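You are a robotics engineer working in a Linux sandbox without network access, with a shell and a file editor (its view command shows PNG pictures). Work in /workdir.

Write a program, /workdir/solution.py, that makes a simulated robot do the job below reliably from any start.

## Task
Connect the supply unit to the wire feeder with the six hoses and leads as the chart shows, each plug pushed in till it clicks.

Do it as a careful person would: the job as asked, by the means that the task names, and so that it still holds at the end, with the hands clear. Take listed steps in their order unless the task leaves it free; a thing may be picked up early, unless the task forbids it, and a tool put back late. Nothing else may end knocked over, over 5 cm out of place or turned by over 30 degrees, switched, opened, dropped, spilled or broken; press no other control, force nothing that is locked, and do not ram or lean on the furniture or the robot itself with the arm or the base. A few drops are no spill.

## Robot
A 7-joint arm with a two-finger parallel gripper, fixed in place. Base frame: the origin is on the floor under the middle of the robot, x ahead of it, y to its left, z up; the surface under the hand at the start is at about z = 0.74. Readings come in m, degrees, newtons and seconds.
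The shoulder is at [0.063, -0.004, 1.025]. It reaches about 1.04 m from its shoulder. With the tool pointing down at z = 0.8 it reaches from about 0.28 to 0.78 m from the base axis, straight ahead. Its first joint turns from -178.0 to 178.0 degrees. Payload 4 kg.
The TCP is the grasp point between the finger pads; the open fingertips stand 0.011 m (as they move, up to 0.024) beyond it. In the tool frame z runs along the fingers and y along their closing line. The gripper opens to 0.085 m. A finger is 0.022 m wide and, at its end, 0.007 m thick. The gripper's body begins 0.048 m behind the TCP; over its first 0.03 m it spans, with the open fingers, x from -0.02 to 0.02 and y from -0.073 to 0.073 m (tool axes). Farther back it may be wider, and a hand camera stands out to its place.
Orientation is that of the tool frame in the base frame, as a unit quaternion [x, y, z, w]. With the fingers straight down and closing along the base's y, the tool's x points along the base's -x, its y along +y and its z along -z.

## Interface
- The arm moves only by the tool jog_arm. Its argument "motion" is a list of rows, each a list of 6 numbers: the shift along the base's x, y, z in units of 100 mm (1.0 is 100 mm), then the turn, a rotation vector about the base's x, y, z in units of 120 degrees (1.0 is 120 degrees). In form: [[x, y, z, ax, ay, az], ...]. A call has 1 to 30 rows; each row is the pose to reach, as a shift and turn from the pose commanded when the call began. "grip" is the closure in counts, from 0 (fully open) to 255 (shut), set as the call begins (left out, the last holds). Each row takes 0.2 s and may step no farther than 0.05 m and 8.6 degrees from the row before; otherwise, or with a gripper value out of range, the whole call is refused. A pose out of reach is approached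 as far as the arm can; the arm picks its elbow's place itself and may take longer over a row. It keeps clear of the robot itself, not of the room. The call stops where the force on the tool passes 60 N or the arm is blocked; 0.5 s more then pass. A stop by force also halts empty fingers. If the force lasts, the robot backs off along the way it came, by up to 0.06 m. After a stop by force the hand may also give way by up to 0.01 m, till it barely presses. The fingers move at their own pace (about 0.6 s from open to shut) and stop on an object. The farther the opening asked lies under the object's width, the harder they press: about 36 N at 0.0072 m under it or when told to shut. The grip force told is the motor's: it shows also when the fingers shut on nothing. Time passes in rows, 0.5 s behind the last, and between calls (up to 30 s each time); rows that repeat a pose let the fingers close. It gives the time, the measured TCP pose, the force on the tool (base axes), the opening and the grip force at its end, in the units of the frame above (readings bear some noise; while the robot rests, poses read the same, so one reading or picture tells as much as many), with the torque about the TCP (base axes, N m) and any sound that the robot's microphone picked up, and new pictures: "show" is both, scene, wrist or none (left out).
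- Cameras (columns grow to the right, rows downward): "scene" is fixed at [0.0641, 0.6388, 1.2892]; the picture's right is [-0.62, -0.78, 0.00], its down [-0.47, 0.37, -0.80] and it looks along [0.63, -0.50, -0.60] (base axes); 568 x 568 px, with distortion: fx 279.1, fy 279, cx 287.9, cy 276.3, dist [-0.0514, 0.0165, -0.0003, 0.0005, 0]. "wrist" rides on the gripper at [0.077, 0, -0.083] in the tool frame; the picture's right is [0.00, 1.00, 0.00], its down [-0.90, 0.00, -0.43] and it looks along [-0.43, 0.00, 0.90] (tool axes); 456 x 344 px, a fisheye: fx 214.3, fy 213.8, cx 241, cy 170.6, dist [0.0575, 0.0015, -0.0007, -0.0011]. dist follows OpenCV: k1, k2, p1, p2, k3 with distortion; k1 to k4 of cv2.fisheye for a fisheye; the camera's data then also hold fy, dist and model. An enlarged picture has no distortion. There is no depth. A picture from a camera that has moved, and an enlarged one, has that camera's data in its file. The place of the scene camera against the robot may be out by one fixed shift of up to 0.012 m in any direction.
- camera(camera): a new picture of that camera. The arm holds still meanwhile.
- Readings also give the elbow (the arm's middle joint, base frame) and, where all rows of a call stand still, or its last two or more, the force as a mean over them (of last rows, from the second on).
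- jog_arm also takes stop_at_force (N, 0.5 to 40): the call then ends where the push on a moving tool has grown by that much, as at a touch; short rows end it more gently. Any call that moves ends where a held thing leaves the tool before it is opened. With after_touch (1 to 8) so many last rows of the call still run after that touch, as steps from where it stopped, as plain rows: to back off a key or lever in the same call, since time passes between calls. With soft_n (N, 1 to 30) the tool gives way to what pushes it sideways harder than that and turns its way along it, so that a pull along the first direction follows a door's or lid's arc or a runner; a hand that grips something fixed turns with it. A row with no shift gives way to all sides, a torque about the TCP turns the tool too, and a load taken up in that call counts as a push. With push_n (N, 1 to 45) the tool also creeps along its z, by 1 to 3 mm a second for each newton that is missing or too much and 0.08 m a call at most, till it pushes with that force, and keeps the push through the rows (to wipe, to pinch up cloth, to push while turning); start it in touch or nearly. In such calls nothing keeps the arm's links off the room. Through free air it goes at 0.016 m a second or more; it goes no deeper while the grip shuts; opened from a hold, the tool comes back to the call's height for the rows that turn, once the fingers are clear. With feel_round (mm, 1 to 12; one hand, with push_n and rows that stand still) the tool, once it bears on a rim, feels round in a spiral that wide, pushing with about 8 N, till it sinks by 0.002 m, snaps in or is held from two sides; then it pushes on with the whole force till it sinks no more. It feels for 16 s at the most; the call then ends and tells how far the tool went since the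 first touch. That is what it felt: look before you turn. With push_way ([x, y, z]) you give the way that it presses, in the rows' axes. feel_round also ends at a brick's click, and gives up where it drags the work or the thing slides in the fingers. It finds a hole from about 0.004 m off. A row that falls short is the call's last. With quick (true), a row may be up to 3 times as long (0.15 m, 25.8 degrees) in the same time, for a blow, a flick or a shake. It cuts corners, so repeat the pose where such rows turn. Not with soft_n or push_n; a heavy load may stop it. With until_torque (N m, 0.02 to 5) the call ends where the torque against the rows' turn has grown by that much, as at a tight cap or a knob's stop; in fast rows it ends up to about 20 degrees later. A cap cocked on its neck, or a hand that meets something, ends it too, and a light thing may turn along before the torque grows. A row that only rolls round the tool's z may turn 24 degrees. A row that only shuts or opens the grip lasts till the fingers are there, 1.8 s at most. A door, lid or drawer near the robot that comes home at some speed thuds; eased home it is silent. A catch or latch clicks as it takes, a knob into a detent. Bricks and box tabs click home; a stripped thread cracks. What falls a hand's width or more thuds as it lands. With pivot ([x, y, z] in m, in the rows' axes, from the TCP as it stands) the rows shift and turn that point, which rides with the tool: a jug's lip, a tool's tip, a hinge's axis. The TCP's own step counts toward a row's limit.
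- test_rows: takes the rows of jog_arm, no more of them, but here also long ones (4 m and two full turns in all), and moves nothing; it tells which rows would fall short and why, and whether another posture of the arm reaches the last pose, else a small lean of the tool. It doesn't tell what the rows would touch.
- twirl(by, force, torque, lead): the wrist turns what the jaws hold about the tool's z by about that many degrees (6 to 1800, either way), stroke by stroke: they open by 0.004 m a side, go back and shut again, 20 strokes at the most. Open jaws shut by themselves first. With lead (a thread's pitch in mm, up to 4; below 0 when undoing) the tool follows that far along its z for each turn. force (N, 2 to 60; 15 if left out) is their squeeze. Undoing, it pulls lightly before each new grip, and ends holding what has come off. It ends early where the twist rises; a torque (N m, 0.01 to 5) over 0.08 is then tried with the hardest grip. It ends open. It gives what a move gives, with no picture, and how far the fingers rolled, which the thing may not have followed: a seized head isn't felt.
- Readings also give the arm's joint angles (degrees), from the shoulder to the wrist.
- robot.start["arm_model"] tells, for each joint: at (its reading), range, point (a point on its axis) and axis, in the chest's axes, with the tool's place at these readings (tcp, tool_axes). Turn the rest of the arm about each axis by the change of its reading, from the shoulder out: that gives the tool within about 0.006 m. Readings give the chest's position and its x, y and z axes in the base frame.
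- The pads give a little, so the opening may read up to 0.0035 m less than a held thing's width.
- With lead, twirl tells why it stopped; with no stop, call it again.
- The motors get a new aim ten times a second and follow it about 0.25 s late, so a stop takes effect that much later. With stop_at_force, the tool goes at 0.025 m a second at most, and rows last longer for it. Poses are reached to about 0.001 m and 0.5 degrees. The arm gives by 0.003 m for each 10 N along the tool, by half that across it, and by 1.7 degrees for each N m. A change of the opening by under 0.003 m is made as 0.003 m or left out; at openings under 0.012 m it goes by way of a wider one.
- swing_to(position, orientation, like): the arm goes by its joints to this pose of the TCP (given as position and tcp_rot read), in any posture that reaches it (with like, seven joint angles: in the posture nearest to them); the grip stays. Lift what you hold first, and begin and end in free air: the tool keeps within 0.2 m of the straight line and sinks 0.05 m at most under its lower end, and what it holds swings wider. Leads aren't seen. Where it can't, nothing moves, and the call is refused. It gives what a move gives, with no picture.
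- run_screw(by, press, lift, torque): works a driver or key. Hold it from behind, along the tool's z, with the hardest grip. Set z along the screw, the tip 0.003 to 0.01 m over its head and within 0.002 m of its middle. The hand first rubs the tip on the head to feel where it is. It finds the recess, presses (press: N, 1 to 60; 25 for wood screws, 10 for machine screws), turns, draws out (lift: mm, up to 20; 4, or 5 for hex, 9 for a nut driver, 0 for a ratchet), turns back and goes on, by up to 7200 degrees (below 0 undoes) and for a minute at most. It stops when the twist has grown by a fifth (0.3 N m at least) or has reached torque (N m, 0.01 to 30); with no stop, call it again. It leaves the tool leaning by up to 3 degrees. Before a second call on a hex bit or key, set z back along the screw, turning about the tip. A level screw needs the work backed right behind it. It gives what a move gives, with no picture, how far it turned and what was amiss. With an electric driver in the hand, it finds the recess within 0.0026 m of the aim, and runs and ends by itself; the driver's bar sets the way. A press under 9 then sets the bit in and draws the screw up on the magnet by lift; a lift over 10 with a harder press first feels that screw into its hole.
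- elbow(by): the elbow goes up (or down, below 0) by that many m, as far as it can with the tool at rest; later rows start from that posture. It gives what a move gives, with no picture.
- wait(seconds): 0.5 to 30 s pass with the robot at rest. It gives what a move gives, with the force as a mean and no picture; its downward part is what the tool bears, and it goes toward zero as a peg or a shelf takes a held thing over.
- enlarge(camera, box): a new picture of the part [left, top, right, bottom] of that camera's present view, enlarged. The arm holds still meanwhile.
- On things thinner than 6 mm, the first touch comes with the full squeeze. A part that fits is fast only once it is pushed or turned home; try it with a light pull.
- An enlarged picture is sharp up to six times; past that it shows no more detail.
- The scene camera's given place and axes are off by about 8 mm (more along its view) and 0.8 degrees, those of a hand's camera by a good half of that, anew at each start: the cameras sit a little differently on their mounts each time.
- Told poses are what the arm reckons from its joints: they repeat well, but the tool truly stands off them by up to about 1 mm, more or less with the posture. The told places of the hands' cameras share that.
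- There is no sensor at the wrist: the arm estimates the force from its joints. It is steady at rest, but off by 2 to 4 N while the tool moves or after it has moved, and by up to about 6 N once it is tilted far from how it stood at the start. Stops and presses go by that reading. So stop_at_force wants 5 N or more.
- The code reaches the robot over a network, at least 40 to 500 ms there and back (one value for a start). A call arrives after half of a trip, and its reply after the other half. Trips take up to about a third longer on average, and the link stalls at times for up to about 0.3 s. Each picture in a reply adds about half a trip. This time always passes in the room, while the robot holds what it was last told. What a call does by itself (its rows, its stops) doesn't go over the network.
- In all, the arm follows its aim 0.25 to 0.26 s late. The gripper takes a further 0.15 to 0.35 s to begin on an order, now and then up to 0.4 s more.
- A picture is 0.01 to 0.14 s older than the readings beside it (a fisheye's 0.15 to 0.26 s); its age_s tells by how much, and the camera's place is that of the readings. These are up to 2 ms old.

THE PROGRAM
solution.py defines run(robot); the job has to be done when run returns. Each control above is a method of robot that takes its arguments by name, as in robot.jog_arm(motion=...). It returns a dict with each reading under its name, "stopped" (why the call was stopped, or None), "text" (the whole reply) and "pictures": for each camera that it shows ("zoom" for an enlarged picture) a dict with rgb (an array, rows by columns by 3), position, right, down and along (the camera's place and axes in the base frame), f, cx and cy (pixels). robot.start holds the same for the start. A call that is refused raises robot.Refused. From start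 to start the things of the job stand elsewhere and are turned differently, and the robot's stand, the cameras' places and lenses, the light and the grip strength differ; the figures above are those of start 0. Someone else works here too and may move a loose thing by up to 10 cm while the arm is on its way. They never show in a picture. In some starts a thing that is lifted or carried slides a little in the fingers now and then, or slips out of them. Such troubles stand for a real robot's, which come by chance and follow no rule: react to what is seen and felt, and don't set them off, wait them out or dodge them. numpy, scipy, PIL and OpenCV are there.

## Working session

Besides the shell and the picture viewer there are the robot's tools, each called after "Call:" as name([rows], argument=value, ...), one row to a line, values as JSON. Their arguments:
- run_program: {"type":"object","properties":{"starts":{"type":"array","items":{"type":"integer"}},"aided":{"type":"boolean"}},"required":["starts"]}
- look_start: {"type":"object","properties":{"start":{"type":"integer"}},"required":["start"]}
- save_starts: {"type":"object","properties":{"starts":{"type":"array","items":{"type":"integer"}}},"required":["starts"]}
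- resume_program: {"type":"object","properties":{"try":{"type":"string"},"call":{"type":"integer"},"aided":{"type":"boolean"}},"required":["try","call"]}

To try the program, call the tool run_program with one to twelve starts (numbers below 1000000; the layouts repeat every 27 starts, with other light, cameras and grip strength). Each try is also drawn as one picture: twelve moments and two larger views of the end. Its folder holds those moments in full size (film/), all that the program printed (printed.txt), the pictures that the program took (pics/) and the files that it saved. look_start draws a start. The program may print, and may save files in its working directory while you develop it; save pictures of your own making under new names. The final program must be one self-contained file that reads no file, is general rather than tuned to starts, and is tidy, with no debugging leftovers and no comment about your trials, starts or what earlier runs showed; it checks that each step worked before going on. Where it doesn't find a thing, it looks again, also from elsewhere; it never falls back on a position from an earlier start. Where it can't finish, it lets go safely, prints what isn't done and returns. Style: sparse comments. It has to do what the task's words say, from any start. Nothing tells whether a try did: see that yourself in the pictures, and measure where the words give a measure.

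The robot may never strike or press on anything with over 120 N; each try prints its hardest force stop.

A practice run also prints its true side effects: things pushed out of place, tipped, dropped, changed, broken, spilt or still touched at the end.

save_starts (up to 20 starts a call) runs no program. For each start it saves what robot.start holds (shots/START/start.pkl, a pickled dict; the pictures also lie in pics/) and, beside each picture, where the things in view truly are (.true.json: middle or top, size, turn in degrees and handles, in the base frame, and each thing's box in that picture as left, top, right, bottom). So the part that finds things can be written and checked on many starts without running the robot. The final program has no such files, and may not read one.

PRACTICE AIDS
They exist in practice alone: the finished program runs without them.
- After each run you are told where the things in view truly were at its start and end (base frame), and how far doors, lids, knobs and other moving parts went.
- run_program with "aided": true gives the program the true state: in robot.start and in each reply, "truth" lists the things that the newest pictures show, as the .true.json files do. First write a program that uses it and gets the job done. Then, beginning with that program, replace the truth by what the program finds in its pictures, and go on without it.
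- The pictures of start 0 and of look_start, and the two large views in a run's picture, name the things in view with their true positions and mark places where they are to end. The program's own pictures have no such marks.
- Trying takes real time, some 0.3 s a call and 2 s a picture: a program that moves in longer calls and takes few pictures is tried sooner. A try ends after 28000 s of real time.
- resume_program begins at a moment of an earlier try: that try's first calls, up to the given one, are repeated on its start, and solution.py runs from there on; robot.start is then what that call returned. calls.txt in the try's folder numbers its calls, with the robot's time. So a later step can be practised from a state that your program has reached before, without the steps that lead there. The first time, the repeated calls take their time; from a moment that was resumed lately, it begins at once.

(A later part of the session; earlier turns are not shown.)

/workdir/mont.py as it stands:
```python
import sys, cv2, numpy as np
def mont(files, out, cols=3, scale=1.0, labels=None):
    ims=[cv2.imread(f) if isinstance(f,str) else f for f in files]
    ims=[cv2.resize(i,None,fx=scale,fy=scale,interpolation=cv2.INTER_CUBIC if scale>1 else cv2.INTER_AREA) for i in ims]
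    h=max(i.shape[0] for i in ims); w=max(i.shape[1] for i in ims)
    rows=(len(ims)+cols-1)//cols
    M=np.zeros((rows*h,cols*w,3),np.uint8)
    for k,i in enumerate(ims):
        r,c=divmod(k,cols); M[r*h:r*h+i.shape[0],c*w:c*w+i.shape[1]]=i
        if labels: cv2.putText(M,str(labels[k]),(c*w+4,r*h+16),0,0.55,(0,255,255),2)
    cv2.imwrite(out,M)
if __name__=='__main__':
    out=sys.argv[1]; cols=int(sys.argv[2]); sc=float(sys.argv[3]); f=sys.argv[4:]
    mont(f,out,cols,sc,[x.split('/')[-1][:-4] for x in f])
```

```bash
cd /workdir && cat src/d_plugs.py src/e_fit.py src/f_grasp.py
```

```text
# ---------------------------------------------------------------- finding plugs

BODY_LENGTH, BOOT_LENGTH = 0.034, 0.014
SIZES = {"black": (0.011, 0.00595, 0.016), "grey": (0.009, 0.0047, 0.011), "yellow": (0.009, 0.00215, 0.014)}
HUES = {"red": (-2, 0.8), "blue": (127, 0.66), "green": (214, 0.7), "yellow": (280, 1.1), "brass": (292, 0.36)}


@dataclass
class Plug:
    colour: str
    middle: np.ndarray  # of the body
    axis: np.ndarray  # toward the pin
    score: float = 0.0

    size = property(lambda self: SIZES.get(self.colour, (0.009, 0.00355, 0.014)))
    radius = property(lambda self: self.size[0])
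    heading = property(lambda self: heading_of(self.axis))
    tip = property(lambda self: self.along(BODY_LENGTH / 2 + self.size[2]))

    def along(self, distance):
        return self.middle + distance * self.axis

    def in_tool(self, position, rot):
        return Plug(self.colour, rot.inv().apply(self.middle - position), rot.inv().apply(self.axis), self.score)

    def in_room(self, position, rot):
        return Plug(self.colour, position + rot.apply(self.middle), rot.apply(self.axis), self.score)

    def distance(self, points):
        """From the stretch between boot and pin, seen from above."""
        along = np.clip((points - self.middle) @ self.axis, -0.025, 0.024)
        return np.linalg.norm((points - self.middle - along[..., None] * self.axis)[..., :2], axis=-1)


def materials(rgb):
    """How much each pixel of a balanced picture looks like each material, from 0 to 1."""
    r, g, b = np.log(rgb + 0.03).transpose(2, 0, 1)
    hue, depth, light = np.degrees(np.arctan2(b - g, r - g)), np.hypot(r - g, b - g), rgb.mean(2)
    maps = {name: ramp(depth, 0.25 * usual, 0.7 * usual) * ramp(abs(wrap(hue - middle)), 35, 18)
            for name, (middle, usual) in HUES.items()}
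    plain = ramp(depth, 0.35, 0.2)
    maps["black"] = plain * ramp(light, 0.54, 0.38)
    maps["grey"] = plain * ramp(b - r, 0.018, 0.048) * ramp(light, 0.3, 0.45) * ramp(light, 0.98, 0.86)
    maps["greyish"] = plain * ramp(b - r, 0.008, 0.03) * ramp(light, 0.3, 0.38) * ramp(light, 0.92, 0.8)
    maps["deep black"] = plain * ramp(light, 0.4, 0.32)
    maps["table"] = ramp(depth, 0.25, 0.15) * ramp(light, 0.36, 0.46) * (1 - maps["grey"])
    return {name: value.astype(np.float32) for name, value in maps.items()}


def flattened(rgb, reach):
    """Divides a picture by the colour of the bench top round each pixel."""
    light = rgb.mean(2)
    bare = ramp(np.ptp(rgb, axis=2) / (light + 0.03), 0.09, 0.04) * ramp(light, 0.45, 0.6)
    bare = np.float32(bare * ramp(light / (ndimage.grey_closing(light, size=int(reach)) + 0.01), 0.85, 0.95))
    weight, total = (cv2.GaussianBlur(image, (0, 0), reach / 2) for image in (bare, rgb * bare[..., None]))
    return rgb * (weight[..., None] + 0.01) / (total + 0.01)


class Plan:
    """A view from above of part of the bench, put together from pictures."""

    def __init__(self, bench, pictures, lefts, outs, cell=0.002):
        self.cell = cell
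        self.points = grid(bench.point(0, 0, 0.009), -bench.ahead, -bench.left,
                           np.arange(*outs, cell), np.arange(-lefts[1], -lefts[0], cell))
        self.down, self.right = -bench.ahead, -bench.left
        self.rgb = np.zeros(self.points.shape, np.float32)
        best = np.zeros(self.points.shape[:2])
        for picture in pictures:
            rays = self.points - picture.position
            sharpness = picture.focal[0] * abs(rays[..., 2]) / (rays ** 2).sum(-1)
            better = picture.sees(self.points) & ~bench.hides(self.points, picture.position) & (sharpness > best)
            blur = max(0.4 * cell * sharpness[better].mean(), 0.5) if better.any() else 0.5
            self.rgb[better] = picture.sample(self.points, cv2.GaussianBlur(picture.tones, (0, 0), blur))[better]
            best[better] = sharpness[better]
        self.seen = best > 0
        self.maps = {name: value * self.seen for name, value in materials(flattened(self.rgb, 0.04 / cell)).items()}
        self.maps["unseen"] = np.float32(~self.seen)

    def at(self, image, points):
        offset = (np.asarray(points) - self.points[0, 0]) / self.cell
        pixels = np.stack([offset @ self.right, offset @ self.down], -1)
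        values = lookup(np.asarray(image, np.float32), pixels.reshape(-1, pixels.shape[-2], 2))
        return values.reshape(pixels.shape[:-1] + image.shape[2:])

    def likeness(self, plug, crossing, middles, axes):
        """How well a plug would fit at each of these places and directions."""
        radius, pin, length = plug.size
        sides = np.cross(UP, axes)

        def mean(image, along, across):
            along, across = (x.ravel()[:, None] for x in np.meshgrid(along, across))
            return self.at(image, middles[:, None] + along * axes[:, None] + across * sides[:, None]).mean(1)

        half = BODY_LENGTH / 2
        inside = np.linspace(-1, 1, 9) * (half - 0.003), np.linspace(-1, 1, 5) * (radius - 0.003)
        body = mean(self.maps[plug.colour], *inside) / (1 - 0.5 * np.minimum(mean(crossing, *inside), 0.5))
        same = self.maps[plug.colour] + self.maps["unseen"]
        beside = [mean(same, np.linspace(-1, 1, 5) * half, [way * (radius + 0.004)]) for way in (-1, 1)]
        boot = mean(self.maps["black"], -half - np.array([0.004, 0.007, 0.01]), [-0.002, 0, 0.002])
        brass = mean(self.maps["brass"], half + np.linspace(0.004, length - 0.002, 4), np.linspace(-0.7, 0.7, 4) * pin)
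        past = mean(self.maps[plug.colour], [half + 0.004], np.array([-1, 1]) * (radius - 0.001))
        stray = (mean(self.maps["brass"], half + np.array([0.005, length]), np.array([-1, 1]) * (pin + 0.005))
                 + mean(self.maps["brass"], [half + length + 0.005], [-0.003, 0.003]) / 2)
        clear = (1 - 0.8 * np.minimum(*beside)) * (1 - 0.2 * np.maximum(*beside)) * (1 - 0.4 * past) / (1 + stray)
        return body ** 2 * (0.25 + 0.75 * boot) * np.interp(brass, [0, 0.4, 1], [0.2, 0.85, 1]) * clear

    def plugs(self, colour, least=0.25):
        """Plugs of this colour, the clearest first."""
        model = Plug(colour, np.zeros(3), level(0))
        crossing = self.others(colour) * (1 - self.maps[colour])
        thick = cv2.GaussianBlur(self.maps[colour], (0, 0), 0.005 / self.cell)
        compact = thick - 0.7 * cv2.GaussianBlur(self.maps[colour], (0, 0), 0.016 / self.cell)
        peaks = (thick > 0.45) & (compact >= cv2.dilate(compact, np.ones((5, 5))))
        order = np.argsort(-compact[peaks])[:40]
        found = []
        for middle in self.points[peaks][order]:
            heading = 0.0
            for turns, along, across in ((np.arange(0, 360, 15), np.arange(-4, 5) * 0.003, [-0.003, 0, 0.003]),
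                                         (np.arange(-4, 5) * 3, np.arange(-2, 3) * 0.001, np.arange(-2, 3) * 0.001)):
                turns, along, across = (x.ravel() for x in np.meshgrid(turns + heading, along, across))
                axes = Rotation.from_euler("z", turns, degrees=True).apply(level(0))
                middles = middle + along[:, None] * axes + across[:, None] * np.cross(UP, axes)
                scores = self.likeness(model, crossing, middles, axes)
                middle, heading = middles[scores.argmax()], turns[scores.argmax()]
            found.append(Plug(colour, middle, level(heading), float(scores.max())))
        found.sort(key=lambda plug: -plug.score)
        kept = []
        for plug in found:
            if plug.score > least and all(np.linalg.norm(plug.middle - other.middle) > 0.018 for other in kept):
                kept.append(plug)
        return kept

    def widened(self, image, by):
        return cv2.dilate(np.float32(image), np.ones((3, 3)), iterations=round(by / self.cell))

    def others(self, colour):
        return np.max([self.maps[name.replace("black", "deep black")] for name in COLOURS if name != colour], axis=0)

    def lead(self, colour):
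        """Where the lead of this colour shows; the thin grey one is told from the fringes of the others."""
        if colour != "grey":
            return self.maps[colour] * (1 - self.maps["table"])
        return self.maps["greyish"] * (1 - self.widened(self.others(colour) > 0.6, 2 * self.cell))

    def clutter(self, but):
        """What lies on the bench, leaving out the lead of one colour."""
        return (1 - self.maps["table"]) * (1 - self.widened(self.lead(but) > 0.5, 2 * self.cell))

    def stretches(self, colour, plugs):
        """Points along the lead of this colour, each with the lead's direction there."""
        image = self.lead(colour) * (1 - self.widened(self.maps["unseen"], 0.004))
        for plug in plugs:
            image = image * (plug.distance(self.points) > plug.radius + 0.002)
        points = self.points[image > 0.5]
        points = points[::len(points) // 3000 + 1]
        if not len(points):
            return []
        image = cv2.GaussianBlur(image, (0, 0), 0.0015 / self.cell)
        axes = [level(heading) for heading in range(0, 180, 6)]
        scores = []
        for axis in axes:
            lines = [self.at(image, points[:, None] + np.linspace(-0.014, 0.014, 9)[:, None] * axis
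                             + across * np.cross(UP, axis)).mean(1) for across in (-0.008, 0, 0.008)]
            scores.append(lines[1] - np.maximum(lines[0], lines[2]))
        scores, found = np.array(scores), []
        for k in np.argsort(-scores.max(0)):
            if scores[:, k].max() > 0.4 and all(np.linalg.norm(points[k] - other) > 0.009 for other, _ in found):
                found.append((points[k], axes[scores[:, k].argmax()]))
        return found

    def front_edge(self, bench):
        """How far out from the panels the bench ends."""
        light = self.rgb.mean(2)
        step = abs(light[4:] - light[:-4]) * (self.seen[4:] & self.seen[:-4])
        outs = bench.place(self.points[2:-2, 0])[:, 1]
        strength = np.percentile(step, 55, axis=1) * (outs > 0.3)
        return outs[strength.argmax()]

# ---------------------------------------------------------------- measuring a plug

def frame_of(axis):
    side = unit(np.cross(UP, axis))
    return np.array([axis, side, np.cross(axis, side)])


def shape_of(plug):
    """The pin, the body and the boot, each as its material and its radii along the axis."""
    radius, pin, length = plug.size
    half = BODY_LENGTH / 2
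    return [("brass", [(half, pin), (half + length - 0.001, pin), (half + length, pin - 0.001)]),
            (plug.colour, [(-half, radius - 0.002), (0.002 - half, radius), (half - 0.001, radius),
                           (half, radius - 0.001)]),
            ("black", [(-half - BOOT_LENGTH, 0.004), (-half, 0.006)])]


def outline(plug, picture, seated=False):
    """Points of the plug's visible outline in its own frame, their outward normals in the picture, and their part."""
    frame = frame_of(plug.axis)
    turn = np.arange(48) * np.pi / 24
    parts = []
    for _, radii in shape_of(plug):
        points = np.concatenate([np.c_[np.full(48, s), r * np.cos(turn), r * np.sin(turn)] for s, r in radii])
        pixels = np.float32(picture.project(plug.middle + points @ frame))
        order = cv2.convexHull(pixels, returnPoints=False)[:, 0]
        parts.append((points[order], pixels[order], abs((picture.position - plug.middle) @ plug.axis
                                                        - points[:, 0].mean())))
    found = []
    for number, (points, pixels, distance) in enumerate(parts):
        points, pixels = np.r_[points, points[:1]], np.r_[pixels, pixels[:1]]
        run = np.r_[0, np.cumsum(np.linalg.norm(np.diff(points, axis=0), axis=1))]
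        for at in np.arange(0.0004, run[-1], 0.0008 if number == 0 else 0.0013):
            k = np.searchsorted(run, at) - 1
            share = (at - run[k]) / (run[k + 1] - run[k])
            point, pixel = (x[k] + share * (x[k + 1] - x[k]) for x in (points, pixels))
            step = unit(pixels[k + 1] - pixels[k] + 1e-9)
            covered = any(other < distance and cv2.pointPolygonTest(hull, pixel.tolist(), True) > -1
                          for _, hull, other in parts)
            joint = abs(abs(point[0]) - BODY_LENGTH / 2) < 1e-5 and number != 1
            if not covered and not joint and point[0] > 1e-5 - BODY_LENGTH / 2 - BOOT_LENGTH:
                found.append(np.r_[point, step[1], -step[0], number])
    found = np.array(found).reshape(-1, 6)
    found = found[picture.sees(plug.middle + found[:, :3] @ frame, margin=0.0005)]
    found = found[found[:, 0] < BODY_LENGTH / 2 - 0.003] if seated else found
    return found[:, :3], found[:, 3:5], found[:, 5].astype(int)


def measure(plug, pictures, doubt, frame=None, seated=False):
    """Moves a plug till its outline lies on edges in the pictures; doubt is how far it may be off along, across
    and up (m) and in yaw and pitch (rad)."""
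    frame = frame_of(plug.axis) if frame is None else frame
    doubt = np.array(doubt)
    random = np.random.default_rng(0)

    def poses(x):
        return plug.middle + x[..., :3] @ frame, unit(frame[0] + np.tan(x[..., 3:]) @ frame[1:])

    def agreement(x, picture, layers, edge, gap):
        points, normals, parts = edge
        middles, axes = poses(x)
        sides = unit(np.cross(UP, axes))
        pixels = picture.project(middles[:, None] + points @ np.stack([axes, sides, np.cross(axes, sides)], 1))
        step = [lookup(layer, pixels - gap * normals) - lookup(layer, pixels + gap * normals) for layer in layers]
        contrast = np.linalg.norm(step[0], axis=-1)
        kind = np.take_along_axis(step[1], np.broadcast_to(parts[:, None], pixels.shape[:2] + (1,)), 2)[..., 0]
        return (contrast / (contrast + 0.4) + 0.6 * np.clip(kind, -0.3, 1)).sum(1)

    mean, spread = np.zeros(5), np.diag(doubt ** 2)
    for width, rounds, count in ((0.0016, 3, 1200), (0.0008, 4, 400), (0.0004, 5, 300)):
        now = Plug(plug.colour, *poses(mean))
        views = []
        for picture in pictures:
            gap = max(width * picture.focal[0] / np.linalg.norm(now.middle - picture.position), 1.0)
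            tones = cv2.GaussianBlur(picture.tones, (0, 0), 1.0)
            maps = materials(tones)
            layers = [cv2.GaussianBlur(layer, (0, 0), 0.6 * gap) for layer in
                      (np.log(tones + 0.05), np.dstack([maps[name] for name, _ in shape_of(plug)]))]
            edge = outline(now, picture, seated)
            if len(edge[0]) > 10:
                views.append((picture, layers, edge, gap))
        if not views:
            return Plug(plug.colour, plug.middle, plug.axis, 0.0)
        total = sum(len(view[2][0]) for view in views)
        spread = spread + np.diag(np.minimum([width / 2] * 3 + [width * 25] * 2, doubt) ** 2)
        for _ in range(rounds):
            x = np.r_[[mean], random.multivariate_normal(mean, spread, count)]
            scores = sum(agreement(x, *view) for view in views) / total
            best = x[np.argsort(0.006 * ((x / doubt) ** 2).sum(1) - scores)[:25]]
            mean, spread = best.mean(0), 1.5 * np.cov(best.T) + 0.1 * spread
    return Plug(plug.colour, *poses(mean), float(scores.max()))


# ---------------------------------------------------------------- choosing a grasp

FIRM_DEPTH, FULL_DEPTH = 0.0018, 0.0055
ROLLS = (0, -6, 6, -12, 12, -17, 17, -21, 21, -25, 25, -29, 29, -34, 34)
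CABLE_OPENING = 0.015


@cache
def hand_points(opening):
    """Points on the outside of the hand, the wrist and its cameras, in the tool frame."""
    half = opening / 2
    behind = np.array([0, 8, 12, 25, 38, 44, 51, 65, 80, 94, 110, 125]) / 1000
    wide = np.interp(behind, [0, 0.008, 0.012, 0.038, 0.044, 0.051, 0.094],
                     [half + 0.007, half + 0.008, half + 0.013, half + 0.019, half + 0.031, half + 0.034, 0.068])
    thick = np.interp(behind, [0.038, 0.044], [0.0115, 0.0195])
    slices = [(0, x, y, finger_reach(opening) - z) for x, y, z in zip(thick, wide, behind)]
    slices += [(0.08, 0.025, 0.022, z) for z in (-0.068, -0.09, -0.115)] + [(0.068, 0.018, 0.048, -0.14)]
    rim = [(a, b) for a, b in product(np.linspace(-1, 1, 9), repeat=2) if max(abs(a), abs(b)) == 1]
    points = [[middle + a * x, b * y, z] for middle, x, y, z in slices for a, b in rim]
    points += [0.045 * level(a) + z * UP for a in range(0, 360, 15) for z in (-0.09, -0.115, -0.145)]
    return np.array(points)


@dataclass
class Grasp:
    point: np.ndarray
    rot: Rotation
    opening: float
    depth: float  # of the fingertips past the point
    seats: bool
    cost: float

    down = property(lambda self: self.rot.apply(UP))
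    position = property(lambda self: self.point + (self.depth - finger_reach(self.opening)) * self.down)
    firm = property(lambda self: self.seats and self.depth > FIRM_DEPTH)

    def raised(self, by):
        return replace(self, depth=self.depth - by)


class Scene:
    """What the hand has to keep clear of, and the grasps that have failed in it."""

    def __init__(self, bench, filled, failed):
        self.bench, self.failed = bench, failed
        self.blocks = [[[u - UNIT_LENGTH / 2, -UNIT_DEPTH, -1], [u + UNIT_LENGTH / 2, 0, UNIT_HEIGHT]]
                       for u in (bench.place(panel.middle)[0] for panel in bench.units)]
        for socket in filled:
            u = bench.place(socket)[0]
            self.blocks.append([[u - 0.01, 0, SOCKET_HEIGHT - 0.01], [u + 0.01, 0.06, SOCKET_HEIGHT + 0.01]])
        self.blocks = np.array(self.blocks)

    def room(self, position, rot, opening):
        """The least distance between the hand and a unit or a seated plug."""
        points = self.bench.place(position + rot.apply(hand_points(opening)))[:, None]
        points = points[points[:, 0, 1] < 0.09]
        return np.maximum(self.blocks[:, 0] - points, points - self.blocks[:, 1]).max(2).min(initial=0.03)

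    def seating(self, held, socket, room=0.003):
        """The tool's rotation for pushing a held plug home, or None where the hand can't get there."""
        tilt = np.degrees(np.arctan2(held.axis[2], -held.axis[0]))
        panel, best, least = socket.panel, None, np.inf
        for roll in sorted(range(-24, 25, 3), key=abs):
            rot = attitude(panel.heading, tilt, roll)
            rot = Rotation.from_rotvec(np.cross(rot.apply(held.axis), panel.ahead)) * rot
            home = socket.point - rot.apply(held.along(BODY_LENGTH / 2))
            margin = min(reach_margin(home + 0.014 * panel.ahead, rot), 0.035)
            cost = abs(roll) - 1000 * margin
            if cost < least and margin > 0.004 and self.room(home, rot, 2 * held.radius) > room:
                best, least = rot, cost
        return best

    def plug_grasp(self, plug, plan, others, socket=None, like=None):
        """The best way to take a plug, or None; a firm one will do for seating it in the socket."""
        clutter = (1 - plan.maps["table"]) * (plug.distance(plan.points) > plug.radius + 1.5 * plan.cell)
        pitch = np.degrees(np.arcsin(plug.axis[2]))
        options = []
        for along, tilt in product((-0.004, -0.009, -0.014, 0.001, 0.008, 0.015), (5, 10, 16, 24, 0, -8)):
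            axis = np.array([-np.cos(np.radians(tilt)), 0, np.sin(np.radians(tilt))])
            held = Plug(plug.colour, (finger_reach(0.02) - 0.005) * UP - along * axis, axis)
            seats = socket is not None and tilt < 20 and self.seating(held, socket) is not None
            for turn, roll in product((0, 180), ROLLS):
                if abs(wrap(plug.heading + turn - self.bench.heading)) < 150:
                    angles = np.array([plug.heading + turn, tilt + (-pitch if turn else pitch), roll])
                    cost = (0.03 * abs(roll) + 0.04 * abs(tilt - 5 * seats) + 70 * abs(along + 0.004) + turn / 600
                            + (0 if like is None else 0.05 * abs(wrap(angles - angles_of(like.rot))).sum()))
                    options.append((cost, plug.along(along), angles, seats and not turn))
        return self.best(options, 2 * plug.radius + 0.007, plan, clutter, others, 3.0 * (socket is not None), -0.002)

    def cable_grasp(self, stretches, end, plan, plugs, colour):
        """The best way to take a lead by its cable, near to one end, or None."""
        options = []
        for point, axis in stretches:
            distance = np.linalg.norm((point - end)[:2])
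            point = np.r_[point[:2], self.bench.table + np.interp(distance, [0.04, 0.08], [0.007, 0.004])]
            for way, skew, tilt, roll in product((1, -1), (0, -25, 25), (0, 10), (0, -6, 6, -12, 12, -20, 20)):
                heading = heading_of(way * axis) + skew
                if abs(wrap(heading - self.bench.heading)) < 130:
                    cost = 10 * distance + 0.02 * abs(skew) + 0.03 * tilt + 0.04 * abs(roll)
                    options.append((cost, point, [heading, tilt, roll], False))
        return self.best(options, CABLE_OPENING, plan, 1.5 * plan.clutter(colour), plugs, 0.0, 0.0005)

    def best(self, options, opening, plan, clutter, plugs, weakness, least_depth):
        """Lowers the fingers as far past each point as the bench and the leads on it allow."""
        solid = sum((plug.distance(plan.points) < plug.radius + 0.001 for plug in plugs), np.zeros_like(clutter))
        layers = np.dstack([clutter, solid])
        prints = grid(np.zeros(3), level(0), level(90), np.linspace(-0.012, 0.012, 9),
                      opening / 2 + np.linspace(-0.002, 0.008, 5)).reshape(-1, 3)
        prints = np.array([prints, prints * [1, -1, 1]])
        best = None
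        for cost, point, angles, seats in sorted(options, key=lambda o: o[0] + weakness * (not o[3])):
            if best and best.cost <= cost + weakness * (not seats):
                break
            rot = attitude(*angles)
            axes = rot.as_matrix()
            crowded, blocked = plan.at(layers, point + prints @ axes.T).mean(1).max(0)
            lowest = point[2] - self.bench.table - abs(axes[2, :2]) @ [0.011, opening / 2 + 0.007]
            depth = min((lowest - (0.0048 if crowded > 0.12 else 0.0006)) / -axes[2, 2], FULL_DEPTH)
            if depth < least_depth or blocked > 0.04:
                continue
            grasp = Grasp(point, rot, opening, depth, seats, cost + 400 * (FULL_DEPTH - depth) + 2 * crowded)
            grasp.cost += weakness * (not grasp.firm) + sum(
                1.5 * ramp(np.linalg.norm(other.point - point) + 0.04 * (other.rot.inv() * rot).magnitude(), 0.03, 0)
                for other in self.failed)
            if ((best is None or grasp.cost < best.cost) and reach_margin(grasp.position, rot) > 0.006
                    and reach_margin(grasp.position - 0.04 * grasp.down, rot) > 0.002
                    and self.room(grasp.position, rot, opening) > 0.003):
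                best = grasp
        return best
```

```bash
cd /workdir && cat src/s_survey.py src/c_chart.py src/dev_rec.py build.sh dev.py plans.py dry.py
```

```text
def guess_bench(arm):
    found = painted_boxes(Picture(arm.robot.start["pictures"]["scene"]))
    for heading in (-60, 0, 60, 30, -30, -100, 100):
        if found:
            break
        azimuth = heading_of(arm.position - SHOULDER)
        arm.travel([(SHOULDER + 0.36 * level(a) + 0.13 * UP, attitude(0))
                    for a in np.linspace(azimuth, heading, 4)[1:]])
        found = painted_boxes(arm.picture("scene")) or painted_boxes(arm.picture())
    if not found:
        raise Trouble("the supply unit and the wire feeder were not found")
    heading = heading_of(found[0] - found[1]) - 90
    return Bench([Unit(np.r_[(middle - 0.06 * level(heading))[:2], TABLE_ABOUT + SOCKET_HEIGHT], heading)
                  for middle in found])


def survey(arm):
    """Finds the sockets and calibrates the wrist camera on them."""
    bench = guess_bench(arm)
    arm.forward = bench.heading
    toward = heading_of(bench.origin - SHOULDER)
    if not any(arm.turn_wrist_over(SHOULDER + out * level(toward) + rise * UP, attitude(bench.heading))
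               for out, rise in ((0.36, 0.08), (0.4, 0.14), (0.34, 0.18))):
        print("The wrist could not be turned over; going on as it is.")
    units, pictures = [], []
    for guess in bench.units:
        for aside, out, height in ((0, 0.25, 0.23), (0, 0.32, 0.24), (0.08, 0.28, 0.27), (-0.08, 0.28, 0.27)):
            place = guess.middle + aside * guess.left - out * guess.ahead + (height - SOCKET_HEIGHT) * UP
            arm.move(*camera_at(place, attitude(guess.heading, 33)))
            picture = arm.picture()
            row = find_socket_row(picture, guess)
            if row:
                units.append(row)
                pictures.append(picture)
                break
        else:
            raise Trouble("a row of sockets was not found")
    units, arm.mount, error, count = calibrate(pictures, units, arm.mount)
    views = [(-0.26, 0.17, 0.21, 35, 12), (-0.17, 0.13, 0.21, 0, -6), (-0.02, 0.16, 0.22, -45, 8),
             (0.02, 0.16, 0.22, 45, 8), (0.17, 0.13, 0.21, 0, -6), (0.27, 0.17, 0.21, -35, 14),
             (0.1, 0.22, 0.17, 0, 25), (-0.1, 0.22, 0.17, 0, 25), (0.0, 0.2, 0.24, 0, 10)]
    for number, view in enumerate(views):
        arm.move(*Bench(units).view(*view), settle=2)
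        pictures.append(arm.picture())
        units, arm.mount, error, count = calibrate(pictures, units, arm.mount)
        if number >= 5 and error < 0.4 and count >= 15:
            break
    if error > 0.7 or count < 10:
        raise Trouble("the wrist camera could not be calibrated on the sockets")
    bench = Bench(units)
    arm.forward = bench.heading
    DEV.say("calibrated", arm.mount, error, count, units)  #dev
    return bench, read_wiring(arm, bench)


def read_wiring(arm, bench):
    readings = []
    for aside, out, height, tilt in ((0, 0.13, 0.45, 42), (0.03, 0.16, 0.42, 46), (-0.03, 0.1, 0.47, 38)):
        labels = []
        for panel in bench.units:
            arm.move(*viewpoint(panel.middle + aside * panel.left, 0.3 + aside, panel.heading, 36, 14))
            labels.append(socket_labels(arm.close_up([panel.socket(0) + 0.03 * panel.left,
                                                      panel.socket(5) - 0.03 * panel.left]), panel))
        arm.move(*bench.view(aside, out, height, 0, tilt))
        chart = arm.close_up([bench.point(a, -0.24, b) for a in (-0.21, 0.21) for b in (0.13, 0.33)])
        wiring, sure = read_chart(chart, labels)
        DEV.say("chart", wiring, sure)  #dev
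        if wiring and (sure > 0.15 or wiring in readings):
            return wiring
        readings.append(wiring)
    raise Trouble("the chart could not be read")

# ---------------------------------------------------------------- the chart

COLOURS = {"black": (0.17, 0.17, 0.18), "blue": (0.25, 0.44, 0.85), "red": (0.82, 0.23, 0.22),
           "green": (0.22, 0.55, 0.33), "grey": (0.53, 0.57, 0.64), "yellow": (0.95, 0.78, 0.22)}


def glyph(ink):
    """A word or digit cut out by its outline and brought to a standard size."""
    ink = np.clip(ink / np.percentile(ink, 97), 0, 1)
    ink = cv2.resize(ink, None, fx=4, fy=4, interpolation=cv2.INTER_LINEAR)
    marks = np.concatenate(blobs(ink > 0.5, 60) or [np.array([[0, 0], [3, 3]])])
    (left, top), (right, bottom) = marks.min(0), marks.max(0) + 1
    cut = cv2.resize(ink[top:bottom, left:right], (48, 24), interpolation=cv2.INTER_AREA)
    cut = cv2.GaussianBlur(cut, (0, 0), 1.2)
    cut = cut - cv2.GaussianBlur(cut, (0, 0), 6)
    return unit(cut.ravel() - cut.mean())


def socket_labels(picture, panel):
    rows, columns = np.arange(0.042, 0.0165, -0.0005), np.arange(-0.0225, 0.0226, 0.0005)
    patches = [picture.sample(grid(panel.socket(k), UP, -panel.left, rows, columns)).mean(2) for k in range(6)]
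    return np.array([glyph(patch - np.percentile(patch, 20)) for patch in patches])


def chart_rows(picture):
    """The colour, left label and right label of each bar on the chart, or None."""
    rgb = cv2.GaussianBlur(picture.rgb[::-1, ::-1].copy(), (0, 0), 0.7)
    paper = cv2.morphologyEx(rgb, cv2.MORPH_CLOSE, np.ones((25, 1))) + 1
    ink = 1 - (rgb / paper).min(2)
    bars = [b for b in blobs(ink > 0.3, 300) if np.ptp(b[:, 0]) > 110 and 8 < np.ptp(b[:, 1]) < 30]
    extents = np.array([[b[:, 0].min(), b[:, 0].max()] for b in bars]).reshape(-1, 2)
    groups = [[b for b, e in zip(bars, extents) if abs(e - extent).max() < 14] for extent in extents]
    bars = max(groups, key=len, default=[])
    if len(bars) != 6:
        return None
    half = int(np.ptp([b[:, 1].mean() for b in bars]) / 10)
    rows = []
    for bar in bars:
        left, right = bar[:, 0].min(), bar[:, 0].max()
        span = right - left
        ends = [bar[abs(bar[:, 0] - x) < 0.06 * span] for x in (left, right)]
        y0, y1 = (int(round(end[:, 1].mean())) for end in ends)
        x = left + int(0.05 * span)
        colour = np.median((rgb / paper)[y0 - 2:y0 + 3, x - 3:x + 4], axis=(0, 1))
        word = ink[y0 - half:y0 + half + 1, max(left - int(0.39 * span), 0):left - 6]
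        digit = ink[y1 - half:y1 + half + 1, right + 6:right + int(0.22 * span)]
        if min(word.shape + digit.shape) < 8:
            return None
        rows.append((colour, glyph(word - np.percentile(word, 20)), glyph(digit - np.percentile(digit, 20))))
    return rows


def best_pairing(scores):
    """The best one-to-one pairing and how much worse the next best one is."""
    rows, columns = linear_sum_assignment(-scores)
    others = []
    for row, column in zip(rows, columns):
        barred = scores.copy()
        barred[row, column] = -99
        others.append(barred[linear_sum_assignment(-barred)].sum())
    return columns, scores[rows, columns].sum() - max(others)


def read_chart(picture, labels):
    """For each colour, its socket on the supply unit and on the feeder, and how sure the reading is."""
    rows = chart_rows(picture)
    if rows is None:
        return None, 0.0
    colours, words, digits = (np.array(column) for column in zip(*rows))
    names, sure = best_pairing(-np.linalg.norm(colours[:, None] - list(COLOURS.values()), axis=2))
    (supply, sure_left), (feeder, sure_right) = best_pairing(words @ labels[0].T), best_pairing(digits @ labels[1].T)
    wiring = {list(COLOURS)[n]: (int(s), int(f)) for n, s, f in zip(names, supply, feeder)}
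    return wiring, min(sure, sure_left, sure_right)


class _Rec:
    def __init__(self, robot):
        self._r = robot; self.start = robot.start; self.Refused = robot.Refused; self.log = []
    def __getattr__(self, name):
        f = getattr(self._r, name)
        def g(**kw):
            out = f(**kw)
            self.log.append((name, kw, out))
            if out.get("stopped") or "out of reach" in out.get("text", "") or "heard" in out.get("text", ""):
                DEV.say("  !", name, out.get("stopped"), [l for l in out["text"].splitlines() if l.startswith(("heard", "out of"))])
            return out
        return g


class DEV:
    rec = None
    out = None
    n = 0
    @staticmethod
    def say(*a):
        def f(x):
            if isinstance(x, (float, np.floating)): return "%.4g" % x
            if isinstance(x, np.ndarray): return "[" + " ".join("%.4g" % (round(v, 4) if abs(v) < 0.1 else round(v, 3) if abs(v) < 1 else round(v, 1)) for v in x.ravel()) + "]"
            return str(x)
        if DEV.out: print("%d" % len(DEV.rec.log), *[f(x) for x in a], file=DEV.out, flush=True)
    @staticmethod
    def save(name, im):
        if DEV.out: cv2.imwrite("d%03d_%s.jpg" % (len(DEV.rec.log), name), im)
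    @staticmethod
    def plan(job):
        pl = job.plan; im = cv2.resize(np.clip(pl.rgb * 210, 0, 255).astype(np.uint8)[..., ::-1], None, fx=1.5, fy=1.5)
        px = lambda q: (int((q - pl.points[0, 0]) @ pl.right / pl.cell * 1.5), int((q - pl.points[0, 0]) @ pl.down / pl.cell * 1.5))
        for p in job.plugs.values():
            cv2.circle(im, px(p.middle), 22, (255, 0, 255), 1); cv2.line(im, px(p.along(0.03)), px(p.along(0.045)), (255, 0, 255), 1)
        DEV.save("plan", im)
    @staticmethod
    def cable(pl, stretches, grasp):
        im = cv2.resize(np.clip(pl.rgb * 210, 0, 255).astype(np.uint8)[..., ::-1], None, fx=3, fy=3)
        px = lambda q: (int((q - pl.points[0, 0]) @ pl.right / pl.cell * 3), int((q - pl.points[0, 0]) @ pl.down / pl.cell * 3))
        for q, a in stretches: cv2.circle(im, px(q), 2, (255, 0, 255), -1)
        if grasp:
            for sgn in (-1, 1):
                cv2.polylines(im, [np.array([px(grasp.point + grasp.rot.apply([x, sgn * (grasp.opening / 2 + y), 0])) for x, y in ((-.011, 0), (.011, 0), (.011, .007), (-.011, .007))])], True, (255, 255, 0), 1)
        DEV.save("cable", im)
    @staticmethod
    def fit(name, plug, p, job, seated=False):
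        im = np.clip(p.tones * 200, 0, 255).astype(np.uint8)[..., ::-1].copy()
        pts, n, parts = outline(plug, p, seated)
        for q, k in zip(p.project(plug.middle + pts @ frame_of(plug.axis)), parts):
            cv2.circle(im, (int(round(q[0])), int(round(q[1]))), 1, [(255, 255, 0), (255, 0, 255), (0, 255, 0)][k], -1)
        DEV.save(name + (plug.colour if seated else ''), im)
        DEV.say(name, plug.colour, plug.score, job.bench.place(plug.middle), wrap(plug.heading - job.bench.heading), np.degrees(plug.axis[2]))


_run = run
def run(robot):
    import pickle, gzip
    DEV.rec = _Rec(robot); DEV.out = open("log.txt", "w")
    try:
        _run(DEV.rec)
    finally:
        pickle.dump((robot.start, DEV.rec.log), gzip.open("rec.pkz", "wb", 1))
#!/bin/bash
# build.sh [clean] [extra part]
cd /workdir/src
P="a_base.py b_units.py c_chart.py d_plugs.py e_fit.py f_grasp.py s_survey.py g_job.py"
if [ "$1" = clean ]; then cat $P | grep -v '#dev$' > ../solution.py; else cat $P $1 dev_rec.py > ../solution.py; fi
cd .. && python3 -c "import solution"
import pickle, gzip, glob, sys, importlib, numpy as np, cv2, json
from mont import mont
np.set_printoptions(precision=4,suppress=True,linewidth=170)
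def load(*parts):
    ns={}
    src=''.join(open(f'/workdir/src/{p}.py').read() for p in parts)
    open('/workdir/_mod.py','w').write(src)
    sys.modules.pop('_mod',None); import _mod; return _mod
def rec(d): return pickle.load(gzip.open(f'/workdir/runs/{d}/rec.pkz'))
class Replay:
    class Refused(Exception): pass
    def __init__(s,d): s.start,s.log=rec(d); s.i=0
    def __getattr__(s,name):
        def g(**kw):
            n,k,o=s.log[s.i]
            if name=='swing_to' and n!=name: raise s.Refused()
            assert n==name,(s.i,n,name); s.i+=1; return o
        return g
def bgr(a): return np.clip(a,0,255).astype(np.uint8)[...,::-1].copy()
DATA=sorted(glob.glob('/workdir/runs/*/data.pkl'))
def data(M,f):
    d=pickle.load(open(f,'rb')); d['bench']=M.Bench([M.Unit(*u) for u in d['units']]); d['n']=int(f.split('start')[1].split('/')[0]); return d
def truth(n):
    return [t for t in json.load(open(f'/workdir/shots/{n%27}/pics/000_scene.true.json'))['things']]
PARTS=('a_base','b_units','c_chart','d_plugs','e_fit')
def draw(M,plug,p,scale=1,gain=200):
    im=cv2.resize(bgr(p.tones*gain),None,fx=scale,fy=scale,interpolation=cv2.INTER_CUBIC)
    pts,n,parts=M.outline(plug,p)
    px=p.project(plug.middle+pts@M.frame_of(plug.axis))
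    for q,k,m in zip(px,parts,n):
        c=tuple(int(round(x)) for x in (q+.5)*scale-.5)
        cv2.circle(im,c,1,[(255,255,0),(255,0,255),(0,255,0)][k],-1)
    return im
import re
ALL=PARTS+('f_grasp','s_survey','g_job')
def setup(M,run):
    """bench, mount, picture getter from a dev run"""
    st,log=rec(run); txt=open(f'/workdir/runs/{run}/log.txt').read()
    l=[x for x in txt.splitlines() if 'calibrated' in x][0]
    mount=np.array([float(x) for x in l.split('[')[1].split(']')[0].split()])
    units=eval(l[l.index('[Unit'):],dict(Unit=M.Unit,array=np.array,np=np))
    def pic(i):
        o=log[i-1][2]; j=i-1
        while 'grip_width' not in log[j][2] or log[j][0] in('enlarge','camera'): j-=1
        r=log[j][2]
        return M.Picture(list(o['pictures'].values())[0],mount,(np.array(r['position']),M.Rotation.from_quat(r['tcp_rot']),r['grip_width']))
    return M.Bench(units),pic,log
import sys,glob,cv2
from mont import mont
run=sys.argv[1]; a=int(sys.argv[2]) if len(sys.argv)>2 else 0; b=int(sys.argv[3]) if len(sys.argv)>3 else 9999
fs=[f for f in sorted(glob.glob(f'runs/{run}/d*_plan.jpg'),key=lambda f:int(f.split('/d')[-1].split('_')[0])) if a<=int(f.split('/d')[-1].split('_')[0])<=b]
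ims=[cv2.imread(f)[20:370,90:810] for f in fs]
mont(ims,'v/a.png',3,0.62,[f.split('/')[-1][:4] for f in fs])
from dev import *
import time
class D:
    def __getattr__(s,n): return (lambda *a: print('   ',*[np.round(x,3) if isinstance(x,(np.ndarray,float)) else x for x in a])) if n=='say' else (lambda *a,**k: None)
M=load(*ALL); M.DEV=D()
WIR=dict(black=(0,1),blue=(1,2),red=(2,0),green=(3,4),grey=(4,5),yellow=(5,3))
def job_at(run,i):
    b,pic,log=setup(M,run); job=M.Job(None,b,WIR)
    cur=None
    for l in open(f'runs/{run}/log.txt'):
        if int(l.split()[0])>i: break
        if '=== connect' in l: cur=l.split('connect ')[1].strip()
        if 'snap' in l and cur:
            for s in job.sockets:
                if str(s)==cur: s.filled=True
    job.sort_out([pic(i-2),pic(i)]); return job
def job_data(n):
    d=[data(M,f) for f in DATA if f.endswith(f'start{n}/data.pkl')][0]; job=M.Job(None,d['bench'],WIR)
    job.sort_out([M.Picture(d[k],d['mount']) for k in ('Lz','Rz')]); job.edge=0.377; return job
def show(job,label):
    pl=job.plan; im=bgr(pl.rgb*210)
    px=lambda q:(int((q-pl.points[0,0])@pl.right/pl.cell),int((q-pl.points[0,0])@pl.down/pl.cell))
    def lay(socket,grasp,plug,least=0.1):
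        pos,rot=job.free_place(socket,grasp,plug,least)
        q=plug.in_tool(grasp.position,grasp.rot).in_room(pos,rot)
        cv2.circle(im,px(grasp.point),4,(255,0,255),1); cv2.arrowedLine(im,px(q.along(-.03)),px(q.along(.03)),(255,0,255),2)
        print('    grasp',np.round(M.angles_of(grasp.rot)),round(grasp.depth*1000,1))
    class A: position=np.zeros(3); rot=M.Rotation.identity()
    job.arm=A(); job.lay_down=lay; job.take_cable=lambda c,g,e:g
    job.take_plug=lambda s,to_seat:(job.plugs[s],job.scene.plug_grasp(job.plugs[s],pl,job.plugs_but(s)))
    t=time.time(); s,act,tg=job.next_step(); print(label,act.__name__,tg,'%.1fs'%(time.time()-t))
    if act.__name__=='free':
        try: act(tg)
        except M.Trouble as e: print('   ',e)
    print('    %.1fs'%(time.time()-t))
    return im[10:260,50:550]
if __name__=='__main__':
    ims=[];lab=[]
    for a in sys.argv[1:]:
        job=job_at(a.split(':')[0],int(a.split(':')[1])) if ':' in a else job_data(int(a))
        ims.append(show(job,a)); lab.append(a[-10:])
    mont(ims,'v/a.png',3,0.9,lab)
```

```bash
cd /workdir && head -150 runs/014_start13/log.txt | cut -c1-220; python3 plans.py 014_start13 0 330
```

```text
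17 calibrated [0.0003 0.0048 0.0081 -0.0136 -0.0021 0.0007] 0.1835 26 [Unit(middle=array([0.69377731, 0.32033943, 0.78347208]), heading=np.float64(0.022115816210396474)), Unit(middle=array([ 0.6940155 , -0.01961238,  0.7
23 chart {'yellow': (5, 3), 'red': (2, 0), 'blue': (1, 2), 'green': (3, 4), 'black': (0, 1), 'grey': (4, 5)} 0.429
33 === connect the yellow plug in socket 6 of the supply unit
35 top yellow 0.9329 [0.35 0.197 0.0087] 86.64 0.7317
36 hover [-0.0795 0.138 -0.768]
37 near yellow 0.9582 [0.35 0.197 0.0082] 86.6 0.6214
37 grasp [86.6 5.6 -0] 0.007821 True 0.0055 [0.344 0.197 0.0262]
39 down [0.0002 -0.0002 -0.0001] [0.1 -0.1 0.6]
40 shut 0.0176 [0.4 -0.4 0.7]
41   ! jog_arm None ['heard: thud, thud']
42 hand yellow 1.104 [0.0559 0.0958 0.0476] 0.5892 -0.02289
42   in hand [-0.0039 0.0007 0.0204] [-0.996 0.0069 0.0943] tip moved [-0.0944 0.909 2]
44 hand yellow 1.015 [0.0551 0.0517 0.0443] -0.02178 0.8627
44   in hand [-0.0038 0.0008 0.0202] [-0.997 0.0043 0.0789] tip moved [0.039 0.0216 -0.709]
44 hole [0.672 -0.0002 0.618]
46   push 0.6 [-0.0235 -0.598 0.223]
47   push 2 [-0.126 -4.7 -0.15]
48   push 3.7 [0.144 -5.6 -0.0498]
49   push 5.901 [-0.128 -7.1 -0.195]
50   push 5.301 [-0.0295 -9.6 -0.0951]
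51   push 9.001 [-0.0014 -10.7 -0.095]
52   push 12.7 [-0.0017 -11.5 -0.04]
53   push 15.5 [0.0553 -12.1 -0.186]
54   ! jog_arm None ['heard: snap']
54   push 12.7 [0.195 -15.9 -0.112]
74 === connect the grey plug in socket 5 of the supply unit
76 top grey 0.786 [0.221 0.266 0.0087] 94.46 3.185
77 hover [0.294 0.154 0.259]
78 near grey 0.8027 [0.221 0.266 0.0085] 94.55 0.7885
78 grasp [94.6 5.8 0] 1.84 True 0.00275 [0.215 0.265 0.0289]
80 down [0.0001 0.0002 -0.0002] [-0.6 1.2 1.6]
81 shut 0.0176 [-0.7 1.3 1.7]
83 hand grey 1.035 [0.101 0.092 0.0463] 0.6835 0.2727
83   in hand [-0.0045 0.0005 0.0234] [-0.997 0.0067 0.0812] tip moved [-0.419 0.719 2]
85 hand grey 0.9381 [0.101 0.0471 0.044] 0.1296 0.5337
85   in hand [-0.0049 0.0009 0.0232] [-0.997 0.0068 0.0727] tip moved [-0.41 0.417 -0.411]
85 hole [0.888 -0.0003 0.506]
87   push -0.1997 [-0.406 -0.165 0.407]
88   push -0.6001 [0.0888 -3.4 -0.0615]
89   push 3 [0.156 -4.4 -0.2]
90   push 5.1 [0.0542 -6.8 -0.0689]
91   push 7.9 [0.0866 -7.2 -0.0377]
92   push 10.8 [0.254 -7.9 -0.278]
93   push 15 [0.305 -8.9 -0.417]
94   ! jog_arm None ['heard: snap']
94   push 13.9 [0.102 -12.8 -0.348]
114 --- free the red plug in socket 1 of the wire feeder [-0.303 0.035 0.009]
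114 ways [(2.2, 'red', 1, 'body'), (4.0, 'black', 1, 'body'), (7.7, 'black', 1, 'cable'), (8.9, 'red', 0, 'body')]
116 top red 0.9486 [-0.305 0.0344 0.0087] -90.25 0.4199
117 hover [0.404 -0.64 0.601]
118 near red 0.9935 [-0.304 0.0343 0.0087] -90.37 -0.168
118 grasp [-90.3 -0.168 21] 2.398 False 0.001171 [-0.3 0.0422 0.0292]
120 down [0.0002 0.0002 -0.0002] [-0.7 1 1]
121 shut 0.0176 [-0.7 1.1 1.2]
121 free place [-0.296 0.108 0.0088] -10.73 0.3934 tail 0.004009
142 === connect the red plug in socket 1 of the wire feeder
144 top red 1 [-0.298 0.106 0.0087] -101.2 0.1093
145 hover [-0.609 0.565 -0.268]
146 near red 1.01 [-0.298 0.106 0.0082] -101.4 -0.1698
146 grasp [-101.3 4.8 0] 0.0205 True 0.0055 [-0.292 0.105 0.0263]
148 down [0.0002 0.0004 0.0003] [-0.6 0.2 0.7]
149 shut 0.0176 [-0.5 0.1 0.9]
151 hand red 1.075 [-0.0543 0.0958 0.0475] -0.2821 0.4509
151   in hand [-0.0037 0.0009 0.019] [-0.997 -0.0044 0.082] tip moved [0.539 0.76 0.944]
153 hand red 0.9892 [-0.0553 0.0504 0.0437] -0.3376 -0.05944
153   in hand [-0.0035 0.0006 0.0187] [-0.996 -0.0055 0.0869] tip moved [0.172 -0.294 -0.198]
153 hole [0.634 -0.0004 0.401]
155   push -0.9 [0.397 0.675 0.121]
156   push -0.4 [-0.176 -3.4 0.0209]
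157   push 2.4 [-0.107 -5.1 0.0491]
158   push 3 [-0.109 -7.8 -0.0509]
159   push 6.3 [-0.18 -8.9 0.0774]
160   push 8.8 [-0.281 -9.6 0.206]
161   push 12.9 [-0.152 -10.5 0.163]
162   ! jog_arm None ['heard: snap']
162   push 10.6 [0.0155 -14.2 0.0341]
182 === connect the black plug in socket 2 of the wire feeder
184 top black 0.9607 [-0.412 0.0521 0.0107] -82.61 0.6507
185 hover [-0.838 0.386 0.317]
186 near black 0.969 [-0.412 0.0521 0.0103] -82.63 0.3432
186 grasp [-82.6 5.3 0] 0.02173 True 0.0055 [-0.406 0.0528 0.0279]
188 down [-0.0007 0.0006 -0.0004] [0.1 -1.1 1.1]
189 shut 0.0216 [-0.1 -1.1 2.3]
191 hand black 0.98 [-0.1 0.097 0.0481] -0.4497 -0.1825
191   in hand [-0.0032 0.0007 0.0195] [-0.996 -0.007 0.0911] tip moved [0.0004 0.517 1.2]
193 hand black 0.8233 [-0.101 0.0526 0.044] -0.07322 -0.2058
193   in hand [-0.0034 0.0006 0.0195] [-0.996 -0.0066 0.0935] tip moved [-0.141 -0.0978 0.102]
193 hole [0.839 -0.0006 0.568]
195   push 0.5 [-0.384 -0.201 -0.0707]
196   push 1.4 [-0.287 -4.4 -0.371]
197   push 3.8 [-0.288 -5.6 -0.0468]
198   push 6.2 [-0.389 -6.5 -0.123]
199   push 4.9 [-0.291 -10.3 -0.423]
200   push 9 [0.0242 -11.3 -0.122]
201   push 11.6 [-0.35 -11.6 -0.174]
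202   push 15.4 [-0.151 -12.7 -0.325]
203   ! jog_arm None ['heard: snap']
203   push 11.5 [-0.154 -16.5 -0.249]
223 === connect the blue plug in socket 3 of the wire feeder
225 top blue 0.9284 [-0.301 0.332 0.0087] -95.2 1.985
226 hover [0.576 -0.792 -0.0456]
227 near blue 0.9801 [-0.301 0.332 0.0084] -95.26 0.6056
227 grasp [-95.2 5.6 -0] 0.0807 True 0.0055 [-0.295 0.331 0.0262]
229 down [0.0005 0.0005 0.0001] [0.1 1.5 1.3]
230 shut 0.0176 [0.2 1.3 1.4]
232 hand blue 1.117 [-0.146 0.0958 0.0473] -0.4454 0.673
232   in hand [-0.0045 0.0012 0.0191] [-0.996 -0.0051 0.0842] tip moved [-0.0939 1.1 0.865]
234 hand blue 1.016 [-0.147 0.0507 0.0442] -0.01778 -0.2316
234   in hand [-0.0046 0.0009 0.0191] [-0.996 -0.0056 0.0939] tip moved [-0.0782 -0.321 0.357]
234 hole [0.968 -0.0007 0.498]
236   push 0.7 [-0.6 0.0342 -0.619]
237   push 1.5 [-0.103 -4.1 -0.319]
238   push 3.8 [-0.331 -5.4 -0.219]
239   push 2.8 [-0.134 -8.4 -0.519]
240   push 5.1 [-0.107 -9.1 -0.0931]
241   push 10.2 [-0.135 -10.2 -0.142]
242   push 13.4 [-0.136 -11 -0.29]
243   push 15.7 [-0.0094 -11.6 -0.338]
244   ! jog_arm None ['heard: snap']
244   push 15.1 [-0.212 -15.6 -0.39]
264 === connect the yellow plug in socket 4 of the wire feeder
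266 top yellow 0.9106 [-0.334 0.236 0.0087] -73.13 0.5547
267 hover [0.532 -0.16 -0.397]
268 near yellow 0.9115 [-0.334 0.236 0.0083] -73.16 0.294
268 grasp [-73.1 5.3 0] 0.01442 True 0.0055 [-0.328 0.238 0.0262]
270 down [-0 -0.0006 0.0004] [-0.4 1.5 0.8]
271 shut 0.018 [-0.4 1.4 1.1]
273 hand yellow 1.092 [-0.192 0.095 0.0472] -0.7832 0.6577
273   in hand [-0.0047 0.0007 0.0198] [-0.997 -0.0068 0.0805] tip moved [-0.824 0.463 1.7]
275 hand yellow 1.015 [-0.193 0.0508 0.0445] -0.2878 0.582
275   in hand [-0.0047 0.0006 0.0196] [-0.997 -0.0064 0.0758] tip moved [-0.0369 -0.0641 -0.339]
275 hole [0.595 -0.0004 0.446]
277   push -0.8 [-0.147 -0.0109 -0.342]
278   push 0.9 [-0.0226 -3.6 -0.216]
279   push 3.3 [-0.124 -5.1 -0.291]
280   push 5.8 [-0.0835 -6.3 -0.363]
281   push 3.6 [-0.227 -9.1 -0.491]
282   push 8.6 [0.114 -9.9 -0.437]
283   push 12.3 [0.013 -10.8 -0.285]
284   push 16 [-0.247 -11.8 -0.46]
285   ! jog_arm None ['heard: snap']
285   push 12.3 [-0.0486 -15.5 -0.684]
305 --- free the green plug in socket 5 of the wire feeder False
305 ways []
305 TROUBLE the green lead can't be reached
322 --- free the green plug in socket 5 of the wire feeder False
322 ways []
322 TROUBLE the green lead can't be reached
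339 --- free the green plug in socket 5 of the wire feeder False
339 ways []
```

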